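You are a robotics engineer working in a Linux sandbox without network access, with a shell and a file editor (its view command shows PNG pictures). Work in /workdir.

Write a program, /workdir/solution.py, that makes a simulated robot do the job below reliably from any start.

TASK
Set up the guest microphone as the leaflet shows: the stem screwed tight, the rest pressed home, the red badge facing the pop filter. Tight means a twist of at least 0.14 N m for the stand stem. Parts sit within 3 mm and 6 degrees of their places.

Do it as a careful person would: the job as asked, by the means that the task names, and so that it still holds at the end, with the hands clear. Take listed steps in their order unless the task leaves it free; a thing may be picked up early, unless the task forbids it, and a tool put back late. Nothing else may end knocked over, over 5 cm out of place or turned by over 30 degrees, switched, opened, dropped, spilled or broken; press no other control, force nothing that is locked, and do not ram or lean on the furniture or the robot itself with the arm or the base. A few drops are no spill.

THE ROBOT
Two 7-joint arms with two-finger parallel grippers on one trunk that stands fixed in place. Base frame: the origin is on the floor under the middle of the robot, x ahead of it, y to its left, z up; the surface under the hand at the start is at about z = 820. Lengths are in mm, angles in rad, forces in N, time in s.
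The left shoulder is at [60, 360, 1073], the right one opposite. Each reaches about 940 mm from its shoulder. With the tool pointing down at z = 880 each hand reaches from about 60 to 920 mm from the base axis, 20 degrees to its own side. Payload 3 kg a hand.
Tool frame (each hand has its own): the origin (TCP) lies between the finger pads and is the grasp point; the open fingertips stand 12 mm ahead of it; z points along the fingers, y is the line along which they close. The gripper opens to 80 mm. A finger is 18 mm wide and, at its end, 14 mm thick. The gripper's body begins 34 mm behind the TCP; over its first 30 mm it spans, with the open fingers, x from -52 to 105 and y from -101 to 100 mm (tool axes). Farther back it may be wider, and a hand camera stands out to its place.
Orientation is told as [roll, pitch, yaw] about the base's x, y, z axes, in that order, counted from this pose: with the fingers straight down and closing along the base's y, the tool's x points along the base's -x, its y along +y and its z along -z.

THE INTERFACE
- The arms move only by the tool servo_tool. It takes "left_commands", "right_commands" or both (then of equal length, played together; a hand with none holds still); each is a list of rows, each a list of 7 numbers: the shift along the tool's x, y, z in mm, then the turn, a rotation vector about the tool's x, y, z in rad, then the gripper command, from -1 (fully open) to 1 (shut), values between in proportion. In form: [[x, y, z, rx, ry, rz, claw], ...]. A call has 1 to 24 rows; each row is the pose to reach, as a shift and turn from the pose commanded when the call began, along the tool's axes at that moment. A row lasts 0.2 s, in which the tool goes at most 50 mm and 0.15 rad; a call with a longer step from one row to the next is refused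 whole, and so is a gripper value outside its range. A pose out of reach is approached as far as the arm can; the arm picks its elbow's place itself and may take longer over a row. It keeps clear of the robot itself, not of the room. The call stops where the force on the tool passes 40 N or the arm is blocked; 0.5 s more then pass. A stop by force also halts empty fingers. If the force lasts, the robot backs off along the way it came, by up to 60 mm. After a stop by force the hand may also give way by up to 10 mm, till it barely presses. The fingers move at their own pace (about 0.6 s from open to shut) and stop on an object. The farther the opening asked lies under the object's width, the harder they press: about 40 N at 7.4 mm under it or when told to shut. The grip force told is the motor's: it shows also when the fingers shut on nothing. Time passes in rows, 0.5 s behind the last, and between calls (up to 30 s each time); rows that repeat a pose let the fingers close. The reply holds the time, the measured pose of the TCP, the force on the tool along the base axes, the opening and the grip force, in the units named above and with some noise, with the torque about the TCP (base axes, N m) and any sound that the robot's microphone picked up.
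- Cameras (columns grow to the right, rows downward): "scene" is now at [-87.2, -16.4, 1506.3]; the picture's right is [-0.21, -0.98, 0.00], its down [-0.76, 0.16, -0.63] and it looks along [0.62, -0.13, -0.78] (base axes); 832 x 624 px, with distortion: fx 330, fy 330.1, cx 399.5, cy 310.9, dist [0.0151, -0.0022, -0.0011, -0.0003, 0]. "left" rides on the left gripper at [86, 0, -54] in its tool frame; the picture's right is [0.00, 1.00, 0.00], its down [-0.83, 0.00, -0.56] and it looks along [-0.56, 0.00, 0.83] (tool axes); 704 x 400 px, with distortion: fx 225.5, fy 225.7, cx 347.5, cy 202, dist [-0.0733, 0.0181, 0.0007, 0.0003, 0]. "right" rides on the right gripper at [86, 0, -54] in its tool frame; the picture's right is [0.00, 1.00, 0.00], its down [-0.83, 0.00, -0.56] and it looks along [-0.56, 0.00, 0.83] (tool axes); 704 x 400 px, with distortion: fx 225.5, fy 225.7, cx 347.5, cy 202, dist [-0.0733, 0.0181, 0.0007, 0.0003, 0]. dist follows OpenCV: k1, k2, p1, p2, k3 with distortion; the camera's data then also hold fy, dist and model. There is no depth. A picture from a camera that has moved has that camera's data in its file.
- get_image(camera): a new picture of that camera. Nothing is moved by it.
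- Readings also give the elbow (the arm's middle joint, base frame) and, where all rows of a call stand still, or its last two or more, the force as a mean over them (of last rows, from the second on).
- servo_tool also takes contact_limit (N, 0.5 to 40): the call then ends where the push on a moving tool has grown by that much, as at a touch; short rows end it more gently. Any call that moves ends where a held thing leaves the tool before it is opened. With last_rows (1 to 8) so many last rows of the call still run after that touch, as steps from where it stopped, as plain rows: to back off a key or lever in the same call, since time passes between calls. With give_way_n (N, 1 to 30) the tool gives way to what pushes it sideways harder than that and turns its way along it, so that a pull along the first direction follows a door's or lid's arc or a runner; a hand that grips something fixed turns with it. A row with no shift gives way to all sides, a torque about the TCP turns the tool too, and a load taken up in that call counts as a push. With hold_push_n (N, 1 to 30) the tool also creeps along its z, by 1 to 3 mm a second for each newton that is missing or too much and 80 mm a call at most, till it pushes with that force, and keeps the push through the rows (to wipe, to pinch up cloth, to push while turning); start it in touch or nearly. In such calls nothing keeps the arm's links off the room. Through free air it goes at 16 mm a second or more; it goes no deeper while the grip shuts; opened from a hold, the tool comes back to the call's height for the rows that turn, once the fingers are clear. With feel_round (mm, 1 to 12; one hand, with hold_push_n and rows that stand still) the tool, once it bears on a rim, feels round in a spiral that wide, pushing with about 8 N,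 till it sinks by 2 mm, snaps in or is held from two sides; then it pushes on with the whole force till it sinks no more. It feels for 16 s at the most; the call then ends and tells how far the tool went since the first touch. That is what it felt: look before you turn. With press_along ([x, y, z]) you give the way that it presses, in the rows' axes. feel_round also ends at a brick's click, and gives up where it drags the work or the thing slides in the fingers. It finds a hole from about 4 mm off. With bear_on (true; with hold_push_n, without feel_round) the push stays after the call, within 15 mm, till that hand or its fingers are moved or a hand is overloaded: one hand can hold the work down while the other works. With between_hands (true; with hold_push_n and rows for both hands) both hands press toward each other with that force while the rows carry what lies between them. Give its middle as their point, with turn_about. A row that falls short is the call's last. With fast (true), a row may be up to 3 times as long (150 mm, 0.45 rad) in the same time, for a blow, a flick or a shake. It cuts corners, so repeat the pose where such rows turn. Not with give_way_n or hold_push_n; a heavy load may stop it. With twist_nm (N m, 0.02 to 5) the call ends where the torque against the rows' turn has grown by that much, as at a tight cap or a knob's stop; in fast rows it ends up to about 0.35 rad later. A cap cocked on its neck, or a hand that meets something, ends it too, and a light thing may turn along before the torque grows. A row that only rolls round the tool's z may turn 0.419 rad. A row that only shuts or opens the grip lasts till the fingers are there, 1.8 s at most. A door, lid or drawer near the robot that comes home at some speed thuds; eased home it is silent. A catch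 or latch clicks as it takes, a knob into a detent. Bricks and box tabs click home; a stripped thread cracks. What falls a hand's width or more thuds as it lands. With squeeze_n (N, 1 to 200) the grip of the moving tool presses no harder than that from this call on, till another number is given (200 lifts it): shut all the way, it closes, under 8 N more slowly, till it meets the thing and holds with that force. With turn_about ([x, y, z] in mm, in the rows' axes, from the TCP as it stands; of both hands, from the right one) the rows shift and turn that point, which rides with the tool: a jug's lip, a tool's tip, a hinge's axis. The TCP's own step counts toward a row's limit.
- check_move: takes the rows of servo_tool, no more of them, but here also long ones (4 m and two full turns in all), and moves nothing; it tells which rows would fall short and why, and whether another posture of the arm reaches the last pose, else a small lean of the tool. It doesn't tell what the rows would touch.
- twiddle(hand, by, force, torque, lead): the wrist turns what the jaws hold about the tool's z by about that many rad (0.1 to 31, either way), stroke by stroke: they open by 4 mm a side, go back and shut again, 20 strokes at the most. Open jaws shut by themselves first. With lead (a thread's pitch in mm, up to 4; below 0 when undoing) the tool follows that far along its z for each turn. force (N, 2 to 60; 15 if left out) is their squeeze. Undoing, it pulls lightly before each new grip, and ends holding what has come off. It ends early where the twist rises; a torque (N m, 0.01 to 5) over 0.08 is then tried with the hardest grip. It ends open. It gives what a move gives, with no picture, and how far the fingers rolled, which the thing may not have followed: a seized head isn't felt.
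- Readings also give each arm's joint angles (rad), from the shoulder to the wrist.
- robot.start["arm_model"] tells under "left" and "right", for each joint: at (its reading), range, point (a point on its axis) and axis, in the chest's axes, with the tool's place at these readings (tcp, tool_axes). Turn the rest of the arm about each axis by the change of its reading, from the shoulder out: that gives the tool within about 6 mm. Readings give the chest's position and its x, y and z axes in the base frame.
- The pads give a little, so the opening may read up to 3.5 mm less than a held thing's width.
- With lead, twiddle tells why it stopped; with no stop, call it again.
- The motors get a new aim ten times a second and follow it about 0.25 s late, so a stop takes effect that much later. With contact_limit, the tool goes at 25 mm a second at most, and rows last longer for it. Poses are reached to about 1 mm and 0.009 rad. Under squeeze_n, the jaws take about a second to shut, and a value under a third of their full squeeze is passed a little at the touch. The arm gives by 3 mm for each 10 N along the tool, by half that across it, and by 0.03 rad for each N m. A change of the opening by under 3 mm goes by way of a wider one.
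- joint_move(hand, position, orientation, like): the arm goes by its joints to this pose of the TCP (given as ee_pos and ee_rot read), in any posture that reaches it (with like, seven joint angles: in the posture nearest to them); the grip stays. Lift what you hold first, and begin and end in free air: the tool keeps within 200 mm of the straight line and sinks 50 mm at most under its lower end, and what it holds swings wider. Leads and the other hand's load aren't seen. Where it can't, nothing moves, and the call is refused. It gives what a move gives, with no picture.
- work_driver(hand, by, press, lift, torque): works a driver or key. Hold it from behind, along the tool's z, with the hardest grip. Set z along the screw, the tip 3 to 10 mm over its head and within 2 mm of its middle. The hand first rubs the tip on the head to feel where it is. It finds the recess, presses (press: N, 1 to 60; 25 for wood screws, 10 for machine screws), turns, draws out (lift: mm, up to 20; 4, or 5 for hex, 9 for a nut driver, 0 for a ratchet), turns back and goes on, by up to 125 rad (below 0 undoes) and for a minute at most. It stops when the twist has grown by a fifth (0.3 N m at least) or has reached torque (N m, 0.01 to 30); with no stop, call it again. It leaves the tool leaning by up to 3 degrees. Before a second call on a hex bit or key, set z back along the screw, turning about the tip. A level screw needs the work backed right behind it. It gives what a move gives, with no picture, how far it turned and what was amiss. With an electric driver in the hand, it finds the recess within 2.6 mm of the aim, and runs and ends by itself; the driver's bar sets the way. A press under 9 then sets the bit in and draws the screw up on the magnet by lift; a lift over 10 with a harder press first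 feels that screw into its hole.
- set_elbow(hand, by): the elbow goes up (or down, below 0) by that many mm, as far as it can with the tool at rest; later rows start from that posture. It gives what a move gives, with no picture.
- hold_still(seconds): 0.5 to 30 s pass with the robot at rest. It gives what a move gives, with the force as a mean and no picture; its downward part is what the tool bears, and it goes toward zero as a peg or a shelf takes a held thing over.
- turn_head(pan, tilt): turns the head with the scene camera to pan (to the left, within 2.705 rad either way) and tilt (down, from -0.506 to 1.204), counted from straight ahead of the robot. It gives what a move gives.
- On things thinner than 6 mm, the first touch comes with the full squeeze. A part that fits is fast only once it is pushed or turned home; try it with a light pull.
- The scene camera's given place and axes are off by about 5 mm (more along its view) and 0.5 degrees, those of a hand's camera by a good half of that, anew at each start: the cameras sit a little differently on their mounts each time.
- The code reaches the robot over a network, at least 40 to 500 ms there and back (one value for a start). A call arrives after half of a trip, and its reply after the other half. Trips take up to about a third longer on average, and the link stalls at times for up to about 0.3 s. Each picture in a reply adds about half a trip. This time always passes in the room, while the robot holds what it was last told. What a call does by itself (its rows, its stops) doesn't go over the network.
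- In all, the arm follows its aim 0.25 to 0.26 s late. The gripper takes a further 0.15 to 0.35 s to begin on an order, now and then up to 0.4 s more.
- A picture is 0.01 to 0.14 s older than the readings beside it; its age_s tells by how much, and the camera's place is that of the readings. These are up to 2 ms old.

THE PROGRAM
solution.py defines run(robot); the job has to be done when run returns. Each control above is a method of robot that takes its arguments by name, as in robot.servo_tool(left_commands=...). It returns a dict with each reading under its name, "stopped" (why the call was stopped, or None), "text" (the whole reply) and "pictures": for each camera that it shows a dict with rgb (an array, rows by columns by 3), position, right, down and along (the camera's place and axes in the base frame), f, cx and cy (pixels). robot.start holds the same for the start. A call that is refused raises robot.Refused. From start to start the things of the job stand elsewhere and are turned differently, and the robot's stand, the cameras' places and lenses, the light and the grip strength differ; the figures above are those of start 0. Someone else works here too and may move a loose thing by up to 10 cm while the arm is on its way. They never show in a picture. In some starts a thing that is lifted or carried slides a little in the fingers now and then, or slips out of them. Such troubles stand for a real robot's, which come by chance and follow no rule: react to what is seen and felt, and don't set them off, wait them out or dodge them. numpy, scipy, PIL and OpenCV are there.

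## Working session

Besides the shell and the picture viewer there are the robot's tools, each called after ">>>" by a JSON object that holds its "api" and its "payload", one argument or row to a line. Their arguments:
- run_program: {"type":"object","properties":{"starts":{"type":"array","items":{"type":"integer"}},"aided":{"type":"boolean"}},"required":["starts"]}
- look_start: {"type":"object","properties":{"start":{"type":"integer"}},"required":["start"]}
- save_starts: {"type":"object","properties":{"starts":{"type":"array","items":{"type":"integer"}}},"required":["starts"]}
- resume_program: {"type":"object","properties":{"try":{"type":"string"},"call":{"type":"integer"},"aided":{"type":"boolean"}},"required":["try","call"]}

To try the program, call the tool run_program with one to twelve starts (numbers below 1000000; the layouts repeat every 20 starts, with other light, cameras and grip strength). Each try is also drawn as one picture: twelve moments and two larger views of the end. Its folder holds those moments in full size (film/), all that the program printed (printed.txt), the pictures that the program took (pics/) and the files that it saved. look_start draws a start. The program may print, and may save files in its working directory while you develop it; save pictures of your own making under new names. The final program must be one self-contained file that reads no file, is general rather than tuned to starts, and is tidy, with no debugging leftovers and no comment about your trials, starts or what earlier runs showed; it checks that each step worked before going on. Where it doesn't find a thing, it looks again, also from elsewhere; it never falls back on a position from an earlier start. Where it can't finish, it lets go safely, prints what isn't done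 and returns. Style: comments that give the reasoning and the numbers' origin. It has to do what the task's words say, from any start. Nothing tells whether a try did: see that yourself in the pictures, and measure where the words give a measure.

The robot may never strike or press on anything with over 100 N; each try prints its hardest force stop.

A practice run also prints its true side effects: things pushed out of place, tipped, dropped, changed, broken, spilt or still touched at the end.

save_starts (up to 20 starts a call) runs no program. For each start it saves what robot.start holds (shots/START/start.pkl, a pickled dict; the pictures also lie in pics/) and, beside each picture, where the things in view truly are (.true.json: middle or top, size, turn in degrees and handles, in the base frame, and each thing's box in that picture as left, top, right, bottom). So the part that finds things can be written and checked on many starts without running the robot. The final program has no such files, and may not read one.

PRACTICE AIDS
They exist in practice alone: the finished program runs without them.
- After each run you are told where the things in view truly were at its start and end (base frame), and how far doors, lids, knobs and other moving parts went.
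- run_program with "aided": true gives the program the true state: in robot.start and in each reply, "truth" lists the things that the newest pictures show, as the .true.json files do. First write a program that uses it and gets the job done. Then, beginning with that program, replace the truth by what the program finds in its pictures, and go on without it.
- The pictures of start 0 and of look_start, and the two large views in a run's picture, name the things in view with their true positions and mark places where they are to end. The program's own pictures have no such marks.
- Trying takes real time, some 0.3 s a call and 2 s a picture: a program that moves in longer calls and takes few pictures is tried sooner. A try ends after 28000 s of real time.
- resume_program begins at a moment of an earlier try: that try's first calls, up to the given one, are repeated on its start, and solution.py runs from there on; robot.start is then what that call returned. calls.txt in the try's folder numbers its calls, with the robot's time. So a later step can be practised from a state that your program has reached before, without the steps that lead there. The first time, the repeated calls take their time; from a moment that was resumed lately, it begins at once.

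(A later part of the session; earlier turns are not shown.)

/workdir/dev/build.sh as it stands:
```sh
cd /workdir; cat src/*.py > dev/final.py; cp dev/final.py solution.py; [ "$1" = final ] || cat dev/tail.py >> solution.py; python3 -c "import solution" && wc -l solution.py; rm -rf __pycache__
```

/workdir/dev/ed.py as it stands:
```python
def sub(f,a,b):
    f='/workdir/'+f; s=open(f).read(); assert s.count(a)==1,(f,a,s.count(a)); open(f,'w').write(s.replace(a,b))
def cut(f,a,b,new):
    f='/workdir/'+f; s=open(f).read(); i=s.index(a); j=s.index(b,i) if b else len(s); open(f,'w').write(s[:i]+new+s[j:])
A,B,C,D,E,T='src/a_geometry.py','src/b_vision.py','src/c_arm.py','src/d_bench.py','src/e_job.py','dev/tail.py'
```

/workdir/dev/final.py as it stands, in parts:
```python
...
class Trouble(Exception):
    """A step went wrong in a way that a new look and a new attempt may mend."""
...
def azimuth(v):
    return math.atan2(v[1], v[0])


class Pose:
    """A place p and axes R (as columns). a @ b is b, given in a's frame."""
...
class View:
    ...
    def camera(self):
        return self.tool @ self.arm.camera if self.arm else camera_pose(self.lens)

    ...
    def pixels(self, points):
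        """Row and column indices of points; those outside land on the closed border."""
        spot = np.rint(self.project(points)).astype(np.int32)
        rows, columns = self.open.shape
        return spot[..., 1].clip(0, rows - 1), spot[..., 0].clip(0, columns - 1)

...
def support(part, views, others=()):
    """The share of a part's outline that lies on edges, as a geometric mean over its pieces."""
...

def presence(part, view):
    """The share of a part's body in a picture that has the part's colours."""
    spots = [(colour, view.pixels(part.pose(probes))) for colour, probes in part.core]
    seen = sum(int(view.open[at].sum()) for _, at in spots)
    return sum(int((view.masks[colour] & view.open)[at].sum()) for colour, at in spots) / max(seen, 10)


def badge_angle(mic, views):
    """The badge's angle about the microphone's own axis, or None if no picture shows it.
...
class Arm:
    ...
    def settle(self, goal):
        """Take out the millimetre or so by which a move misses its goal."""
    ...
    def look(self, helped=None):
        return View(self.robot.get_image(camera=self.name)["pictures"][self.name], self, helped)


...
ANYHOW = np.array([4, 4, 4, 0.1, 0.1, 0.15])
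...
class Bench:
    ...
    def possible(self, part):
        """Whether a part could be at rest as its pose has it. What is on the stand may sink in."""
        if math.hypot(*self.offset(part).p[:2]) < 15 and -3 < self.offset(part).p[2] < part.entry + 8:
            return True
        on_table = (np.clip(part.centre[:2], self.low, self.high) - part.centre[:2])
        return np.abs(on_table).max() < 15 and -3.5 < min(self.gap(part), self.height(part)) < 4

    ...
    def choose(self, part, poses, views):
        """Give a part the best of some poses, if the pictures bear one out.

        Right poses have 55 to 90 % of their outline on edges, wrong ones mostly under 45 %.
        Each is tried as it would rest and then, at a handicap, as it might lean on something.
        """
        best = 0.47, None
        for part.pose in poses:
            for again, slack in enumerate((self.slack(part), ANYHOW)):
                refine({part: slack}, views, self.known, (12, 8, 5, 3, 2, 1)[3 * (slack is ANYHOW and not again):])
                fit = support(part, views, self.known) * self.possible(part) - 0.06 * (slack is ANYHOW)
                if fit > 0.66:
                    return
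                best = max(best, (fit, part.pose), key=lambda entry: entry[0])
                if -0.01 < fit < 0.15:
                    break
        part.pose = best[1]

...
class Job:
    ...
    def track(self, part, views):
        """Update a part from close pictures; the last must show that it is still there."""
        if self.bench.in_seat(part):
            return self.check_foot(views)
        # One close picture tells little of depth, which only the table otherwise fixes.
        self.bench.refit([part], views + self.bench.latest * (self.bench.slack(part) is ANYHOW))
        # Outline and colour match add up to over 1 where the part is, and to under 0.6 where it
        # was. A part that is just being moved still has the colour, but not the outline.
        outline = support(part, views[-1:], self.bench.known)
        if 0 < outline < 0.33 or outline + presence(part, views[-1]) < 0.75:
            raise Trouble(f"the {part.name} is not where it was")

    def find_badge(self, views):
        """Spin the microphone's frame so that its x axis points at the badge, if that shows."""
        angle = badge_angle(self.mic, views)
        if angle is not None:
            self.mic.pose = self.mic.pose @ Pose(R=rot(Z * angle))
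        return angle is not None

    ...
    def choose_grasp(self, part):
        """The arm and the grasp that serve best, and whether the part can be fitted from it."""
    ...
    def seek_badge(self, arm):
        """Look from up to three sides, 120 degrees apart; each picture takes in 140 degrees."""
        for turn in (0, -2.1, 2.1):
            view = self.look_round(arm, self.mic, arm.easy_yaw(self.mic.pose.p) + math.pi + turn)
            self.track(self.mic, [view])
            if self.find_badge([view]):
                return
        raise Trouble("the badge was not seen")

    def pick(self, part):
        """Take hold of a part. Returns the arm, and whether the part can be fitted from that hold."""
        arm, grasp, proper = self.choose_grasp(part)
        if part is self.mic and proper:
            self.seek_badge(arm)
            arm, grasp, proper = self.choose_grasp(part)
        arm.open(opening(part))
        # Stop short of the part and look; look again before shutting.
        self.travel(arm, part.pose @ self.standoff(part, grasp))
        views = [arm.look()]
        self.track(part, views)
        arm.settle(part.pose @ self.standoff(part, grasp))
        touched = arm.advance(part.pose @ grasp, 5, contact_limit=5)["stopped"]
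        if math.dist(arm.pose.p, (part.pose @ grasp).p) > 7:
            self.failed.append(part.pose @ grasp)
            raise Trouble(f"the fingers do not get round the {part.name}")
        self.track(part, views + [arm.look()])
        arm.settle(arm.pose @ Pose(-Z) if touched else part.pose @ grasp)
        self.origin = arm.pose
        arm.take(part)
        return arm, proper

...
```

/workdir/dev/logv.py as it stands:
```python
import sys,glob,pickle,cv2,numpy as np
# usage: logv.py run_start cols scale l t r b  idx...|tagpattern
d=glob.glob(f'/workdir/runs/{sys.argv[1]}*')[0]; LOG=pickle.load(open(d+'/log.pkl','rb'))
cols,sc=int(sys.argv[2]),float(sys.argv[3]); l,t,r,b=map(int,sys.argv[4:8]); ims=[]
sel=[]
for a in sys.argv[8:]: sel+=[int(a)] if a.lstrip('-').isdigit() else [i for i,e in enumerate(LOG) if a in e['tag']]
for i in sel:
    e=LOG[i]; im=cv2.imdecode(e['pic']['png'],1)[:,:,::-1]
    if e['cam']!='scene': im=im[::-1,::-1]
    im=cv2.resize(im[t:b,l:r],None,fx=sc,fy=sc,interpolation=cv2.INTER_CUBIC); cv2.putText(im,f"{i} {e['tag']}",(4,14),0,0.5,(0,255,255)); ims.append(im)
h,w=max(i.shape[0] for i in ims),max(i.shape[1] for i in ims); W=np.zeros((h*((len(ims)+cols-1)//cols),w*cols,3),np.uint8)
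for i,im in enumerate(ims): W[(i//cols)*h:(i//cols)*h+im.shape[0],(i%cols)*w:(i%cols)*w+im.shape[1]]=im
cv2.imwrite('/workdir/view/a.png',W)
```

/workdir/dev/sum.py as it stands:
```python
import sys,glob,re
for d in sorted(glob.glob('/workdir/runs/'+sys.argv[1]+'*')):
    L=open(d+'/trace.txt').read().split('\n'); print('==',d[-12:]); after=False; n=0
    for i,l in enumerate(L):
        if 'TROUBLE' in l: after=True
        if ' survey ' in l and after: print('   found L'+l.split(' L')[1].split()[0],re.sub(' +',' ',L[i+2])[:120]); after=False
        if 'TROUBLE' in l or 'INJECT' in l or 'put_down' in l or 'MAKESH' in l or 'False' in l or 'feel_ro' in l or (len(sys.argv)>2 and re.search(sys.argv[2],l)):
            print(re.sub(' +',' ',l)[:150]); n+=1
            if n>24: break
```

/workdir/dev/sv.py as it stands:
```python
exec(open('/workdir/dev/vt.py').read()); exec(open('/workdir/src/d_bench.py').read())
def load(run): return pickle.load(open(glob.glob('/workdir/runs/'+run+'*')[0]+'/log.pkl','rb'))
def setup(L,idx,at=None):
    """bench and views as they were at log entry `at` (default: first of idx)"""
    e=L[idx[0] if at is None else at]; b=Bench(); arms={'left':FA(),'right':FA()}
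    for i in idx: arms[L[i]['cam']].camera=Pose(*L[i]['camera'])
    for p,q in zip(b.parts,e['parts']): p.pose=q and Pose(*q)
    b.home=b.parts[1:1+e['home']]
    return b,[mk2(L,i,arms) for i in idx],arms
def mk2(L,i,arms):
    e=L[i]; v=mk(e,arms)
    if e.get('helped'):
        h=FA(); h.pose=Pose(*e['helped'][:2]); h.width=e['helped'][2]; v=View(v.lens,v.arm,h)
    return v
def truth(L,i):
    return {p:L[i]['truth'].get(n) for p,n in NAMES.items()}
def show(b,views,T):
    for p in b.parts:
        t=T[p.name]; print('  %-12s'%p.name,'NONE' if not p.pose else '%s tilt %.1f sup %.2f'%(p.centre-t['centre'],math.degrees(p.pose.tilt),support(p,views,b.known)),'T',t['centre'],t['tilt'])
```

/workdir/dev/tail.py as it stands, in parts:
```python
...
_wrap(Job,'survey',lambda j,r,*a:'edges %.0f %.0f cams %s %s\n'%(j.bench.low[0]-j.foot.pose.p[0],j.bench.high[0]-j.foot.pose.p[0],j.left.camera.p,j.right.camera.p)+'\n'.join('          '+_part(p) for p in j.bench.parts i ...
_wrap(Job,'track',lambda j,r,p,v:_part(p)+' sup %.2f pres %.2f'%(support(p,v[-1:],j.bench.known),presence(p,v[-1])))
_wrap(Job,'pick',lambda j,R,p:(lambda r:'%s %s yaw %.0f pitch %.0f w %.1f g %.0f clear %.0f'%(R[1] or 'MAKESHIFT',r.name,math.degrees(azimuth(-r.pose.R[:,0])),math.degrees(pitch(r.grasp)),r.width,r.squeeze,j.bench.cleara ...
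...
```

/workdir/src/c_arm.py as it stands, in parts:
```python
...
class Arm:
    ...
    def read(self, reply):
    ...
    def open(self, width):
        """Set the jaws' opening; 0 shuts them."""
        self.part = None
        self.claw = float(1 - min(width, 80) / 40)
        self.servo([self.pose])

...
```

```bash
cd /workdir; python3 dev/logv.py 029_start38 3 0.7 0 0 704 400 34 35 36; python3 - <<'E'
exec(open('/workdir/dev/sv.py').read())
L=load('029_start38')
for i in (34,35,36):
    b,V,A=setup(L,[i]); m=b.parts[3]; d=V[0].camera.p-m.pose(Z*55); print(L[i]['p'],d,math.degrees(azimuth(d)),badge_angle(m,V))
E
```

```text
[ 588.4 -388.5  982. ] [-96.6 -95.8 162.7] -135.22419368636525 None
[ 611.8 -305.5  983.1] [-34.  130.  163.7] 104.67016220173609 None
[ 627.1 -364.3 1132.4] [ 86.3 -33.6 312.8] -21.298176146416 None
```

View /workdir/view/a.png

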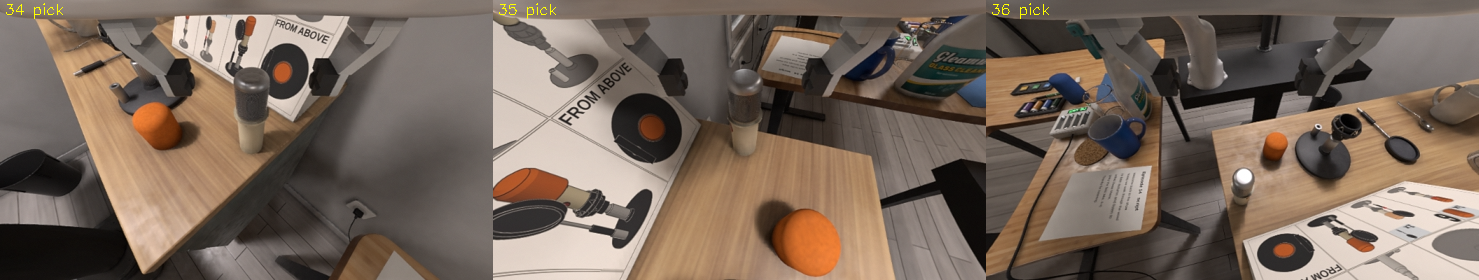

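```bash
cd /workdir; cat > dev/u10.py <<'E'
exec(open('/workdir/dev/sv.py').read())
import collections
S=collections.defaultdict(list)
for d in sorted(sum([glob.glob('/workdir/runs/'+a+'*') for a in sys.argv[1:]],[])):
    L=load(d.split('/')[-1])
    for tag,n in(('survey',6),('inspect',2)):
        idx=[i for i,e in enumerate(L) if e['tag'].endswith(tag) and e['cam']!='scene']
        for k in range(0,len(idx)-n+1,n):
            g=idx[k:k+n]
            if g[-1]+1>=len(L) or g[-1]-g[0]!=n-1: continue
            b,V,A=setup(L,g,g[-1]+1); T=truth(L,g[-1])
            for p in b.parts[1:] if n==6 else [b.parts[len(b.home)]]:
                if not p.pose or not T[p.name] or (n==6 and p in b.home): continue
                ok=np.linalg.norm(p.centre-T[p.name]['centre'])<5
                sp=[(c,v,v.pixels(p.pose(pr))) for c,pr in p.core for v in V]
                pres=sum(int((v.masks[c]&v.open)[at].sum()) for c,v,at in sp)/max(10,sum(int(v.open[at].sum()) for c,v,at in sp))
                S[p.name,tag,ok].append(pres)
for k in sorted(S): print(k,len(S[k]),np.round(np.percentile(S[k],[0,2,10,50,100])*100))
E
timeout 550 python3 dev/u10.py 025 028 029
```

```text
('foam hood', 'inspect', np.True_) 13 [100. 100. 100. 100. 100.]
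('foam hood', 'survey', np.False_) 5 [0. 0. 0. 0. 0.]
('foam hood', 'survey', np.True_) 98 [ 64.  67.  79.  96. 100.]
('microphone', 'inspect', np.True_) 13 [46. 46. 48. 68. 77.]
('microphone', 'survey', np.True_) 89 [66. 75. 79. 86. 93.]
('pop filter', 'survey', np.True_) 111 [80. 83. 85. 94. 98.]
('shock mount', 'inspect', np.True_) 15 [ 95.  95.  96.  99. 100.]
('shock mount', 'survey', np.True_) 58 [51. 51. 53. 83. 96.]
('stem', 'inspect', np.True_) 18 [66. 70. 79. 91. 98.]
('stem', 'survey', np.True_) 18 [ 80.  83.  90.  95. 100.]
```

```bash
cd /workdir; python3 - <<'E'
exec(open('dev/ed.py').read())
sub(B,'''def presence(part, view):
    """The share of a part's body in a picture that has the part's colours."""
    spots = [(colour, view.pixels(part.pose(probes))) for colour, probes in part.core]
    seen = sum(int(view.open[at].sum()) for _, at in spots)
    return sum(int((view.masks[colour] & view.open)[at].sum()) for colour, at in spots) / max(seen, 10)
''','''def presence(part, views):
    """The share of a part's body in the pictures that has the part's colours."""
    seen = coloured = 0
    for view, (colour, probes) in itertools.product(views, part.core):
        at = view.pixels(part.pose(probes))
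        seen += int(view.open[at].sum())
        coloured += int((view.masks[colour][at] & view.open[at]).sum())
    return coloured / max(seen, 10)
''')
sub(D,'''        Right poses have 55 to 90 % of their outline on edges, wrong ones mostly under 45 %.
        Each is tried as it would rest and then, at a handicap, as it might lean on something.
''','''        Right poses have 55 to 90 % of their outline on edges, wrong ones mostly under 45 %; they
        also show the part's colours on half of its body or more. Each pose is tried as it would
        rest and then, at a handicap, as it might lean on something.
''')
sub(D,'''                fit = support(part, views, self.known) * self.possible(part) - 0.06 * (slack is ANYHOW)
''','''                likely = self.possible(part) and presence(part, views) > 0.2
                fit = support(part, views, self.known) * likely - 0.06 * (slack is ANYHOW)
''')
sub(E,"outline + presence(part, views[-1]) < 0.75","outline + presence(part, views[-1:]) < 0.75")
sub(T,"presence(p,v[-1])","presence(p,v[-1:])")
sub(E,'''            if self.find_badge([view]):
                return
        raise Trouble("the badge was not seen")
''','''            if self.find_badge([view]):
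                return True
        # The side next to the leaflet cannot be seen well, so that is where it will be.
        self.mic.pose = Pose(self.mic.pose.p)
        return False
''')
sub(E,'''        if part is self.mic and proper:
            self.seek_badge(arm)
            arm, grasp, proper = self.choose_grasp(part)
''','''        blind = False
        if part is self.mic and proper:
            blind = not self.seek_badge(arm)
            arm, grasp, proper = self.choose_grasp(part)
''')
sub(E,'''        self.track(part, views + [arm.look()])
        arm.settle(arm.pose @ Pose(-Z) if touched else part.pose @ grasp)
''','''        views.append(arm.look())
        self.track(part, views)
        arm.settle(arm.pose @ Pose(-Z) if touched else part.pose @ grasp)
        if blind and not self.find_badge(views):
            proper = False      # it is first stood where it can be seen from all sides
''')
E
grep -n "presence(" dev/*.py | grep -v final.py | cut -c1-100; sh dev/build.sh; python3 dev/u2.py + 029_start34 028 2>&1 | cut -c1-200; python3 dev/sum.py 029 "inspect" | cut -c1-150 | grep -i "filter\|micro"
```

```text
dev/t8.py:23:            D[n,e['tag'][:4],gone].append((support(p,[v],parts),presence(p,v)))
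dev/tail.py:52:_wrap(Job,'track',lambda j,r,p,v:_part(p)+' sup %.2f pres %.2f'%(support(p,v[-1:],j.b
dev/u4.py:6:best.sort(key=lambda e:-e[0]); print([e[:2] for e in best[:5]]); s.pose=best[0][2]; prin
1409 solution.py
028 111 16 3s shock 0.6/0.82(t0:0)
028 111 24 18s shock 0.8/0.67(t68:70)
028 112 16 3s shock 0.4/0.82(t0:0)
028 112 23 5s shock 0.1/0.85(t0:0)
028 112 31 8s shock 1.1/0.66(t64:65)
028 114 17 3s shock 0.5/0.87(t0:0)
028 114 25 8s shock 0.9/0.81(t65:64)
028 114 33 3s shock 2.2/0.68(t0:0)
028 114 45 3s micro 0.6/0.68(t0:0)
028 114 55 8s micro 0.8/0.79(t87:87)
028 115 16 3s shock 0.8/0.81(t0:0)
028 115 24 8s shock 2.7/0.75(t64:65)
/029 34 16 4s shock 0.3/0.86(t0:0)
/029 34 28 4s micro 0.5/0.69(t0:0)
/029 34 41 4s foam  0.3/0.90(t0:0)
/029 34 48 5s foam  0.8/0.81(t0:0)
/029 34 95 4s pop f 0.4/0.67(t90:90)
 392.8 inspect microphone #178 L41 True off [-0. 0. 0.6] tilt 0.0 spin 1.3 T[470 -166 988] y-90 t0 foot T[470 -165 845] y-90 t0
 560.8 inspect pop filter #286 L67 True off [-0. -0. -0.6] tilt 0.0 spin 180.0 T[414 -165 954] y-90 t0 foot T[470 -165 845] y-90 t0
 422.3 inspect microphone #183 L41 True off [ 0.4 -0.6 0.6] tilt 0.7 spin -0.4 T[469 -65 988] y-91 t0 foot T[469 -65 845] y-91 t0
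 607.9 inspect pop filter #290 L67 True off [-0. -0. 0.2] tilt 0.0 spin 178.2 T[413 -64 954] y-92 t0 foot T[469 -65 845] y-91 t0
 460.8 inspect microphone #195 L47 True off [-0.2 -0.6 -0.3] tilt 0.4 spin 2.2 T[721 -64 988] y-88 t0 foot T[720 -65 845] y-90 t0
 651.2 inspect pop filter #305 L76 True off [-0. -0. -0.3] tilt 0.0 spin 178.2 T[665 -65 954] y-91 t0 foot T[721 -65 845] y-90 t0
 377.2 inspect microphone #185 L42 True off [-0.5 -0.4 0.1] tilt 0.1 spin 1.4 T[420 -65 988] y-89 t0 foot T[420 -65 845] y-90 t0
 497.2 TROUBLE the pop filter is not firmly in the fingers | pop filter T[394 190 830] y-96 t92
   found L68  pop filter at [394.2 190. 827. ] tilt 90.0 spin -130.6 T[394 190 827] y-96 t90
 603.0 inspect pop filter #328 L76 True off [-0. 0. -0.3] tilt 0.0 spin 179.5 T[364 -65 954] y-91 t0 foot T[420 -65 845] y-90 t0
 373.5 inspect microphone #172 L40 True off [-0.6 -0.9 0.6] tilt 0.3 spin 0.7 T[569 -65 988] y-89 t0 foot T[569 -66 845] y-90 t0
 757.1 inspect pop filter #393 L108 True off [-0. 0. 0.1] tilt 0.0 spin 179.6 T[513 -66 954] y-91 t0 foot T[569 -66 845] y-90 t0
 332.4 inspect microphone #176 L42 True off [-0. -0. 0.4] tilt 0.0 spin -2.4 T[420 -64 988] y-90 t0 foot T[420 -65 845] y-90 t0
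 486.3 inspect pop filter #275 L68 True off [-0. -0. -0.3] tilt 0.0 spin 179.1 T[364 -65 954] y-91 t0 foot T[420 -65 845] y-90 t0
   found L42  microphone at [ 624.4 -353.1 883.7] tilt 0.0 spin 0.1 T[624 -352 884] y119 t0
   found L51  microphone at [ 624.2 -353.1 883.7] tilt 0.0 spin 0.1 T[624 -352 884] y119 t0
   found L60  microphone at [ 624.6 -352.9 883.7] tilt 0.0 spin 0.2 T[624 -352 884] y119 t0
   found L69  microphone at [ 624.3 -352.9 883.6] tilt 0.0 spin 0.3 T[624 -352 884] y119 t0
   found L78  microphone at [ 624.4 -353.1 883.6] tilt 0.0 spin 0.3 T[624 -352 884] y119 t0
   found L87  microphone at [ 624.5 -353. 883.6] tilt 0.0 spin 0.4 T[624 -352 884] y119 t0
   found L96  microphone at [ 624.6 -353.1 883.6] tilt 0.0 spin 0.5 T[624 -352 884] y119 t0
   found L105  microphone at [ 624.9 -353.1 883.5] tilt 0.0 spin 0.5 T[624 -352 884] y119 t0
   found L114  microphone at [ 624.4 -352.9 883.6] tilt 0.0 spin 0.6 T[624 -352 884] y119 t0
   found L123  microphone at [ 624.4 -353. 883.5] tilt 0.0 spin 0.5 T[624 -352 884] y119 t0
   found L132  microphone at [ 624.6 -353.1 883.5] tilt 0.0 spin 0.5 T[624 -352 884] y119 t0
 360.4 inspect microphone #183 L41 True off [ 0.2 -1.1 0.9] tilt 0.2 spin 0.3 T[570 -114 988] y-90 t0 foot T[570 -115 845] y-90 t0
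 570.3 inspect pop filter #310 L75 True off [-0. -0. 0.] tilt 0.0 spin -179.8 T[514 -115 954] y-90 t0 foot T[570 -115 845] y-90 t0
```

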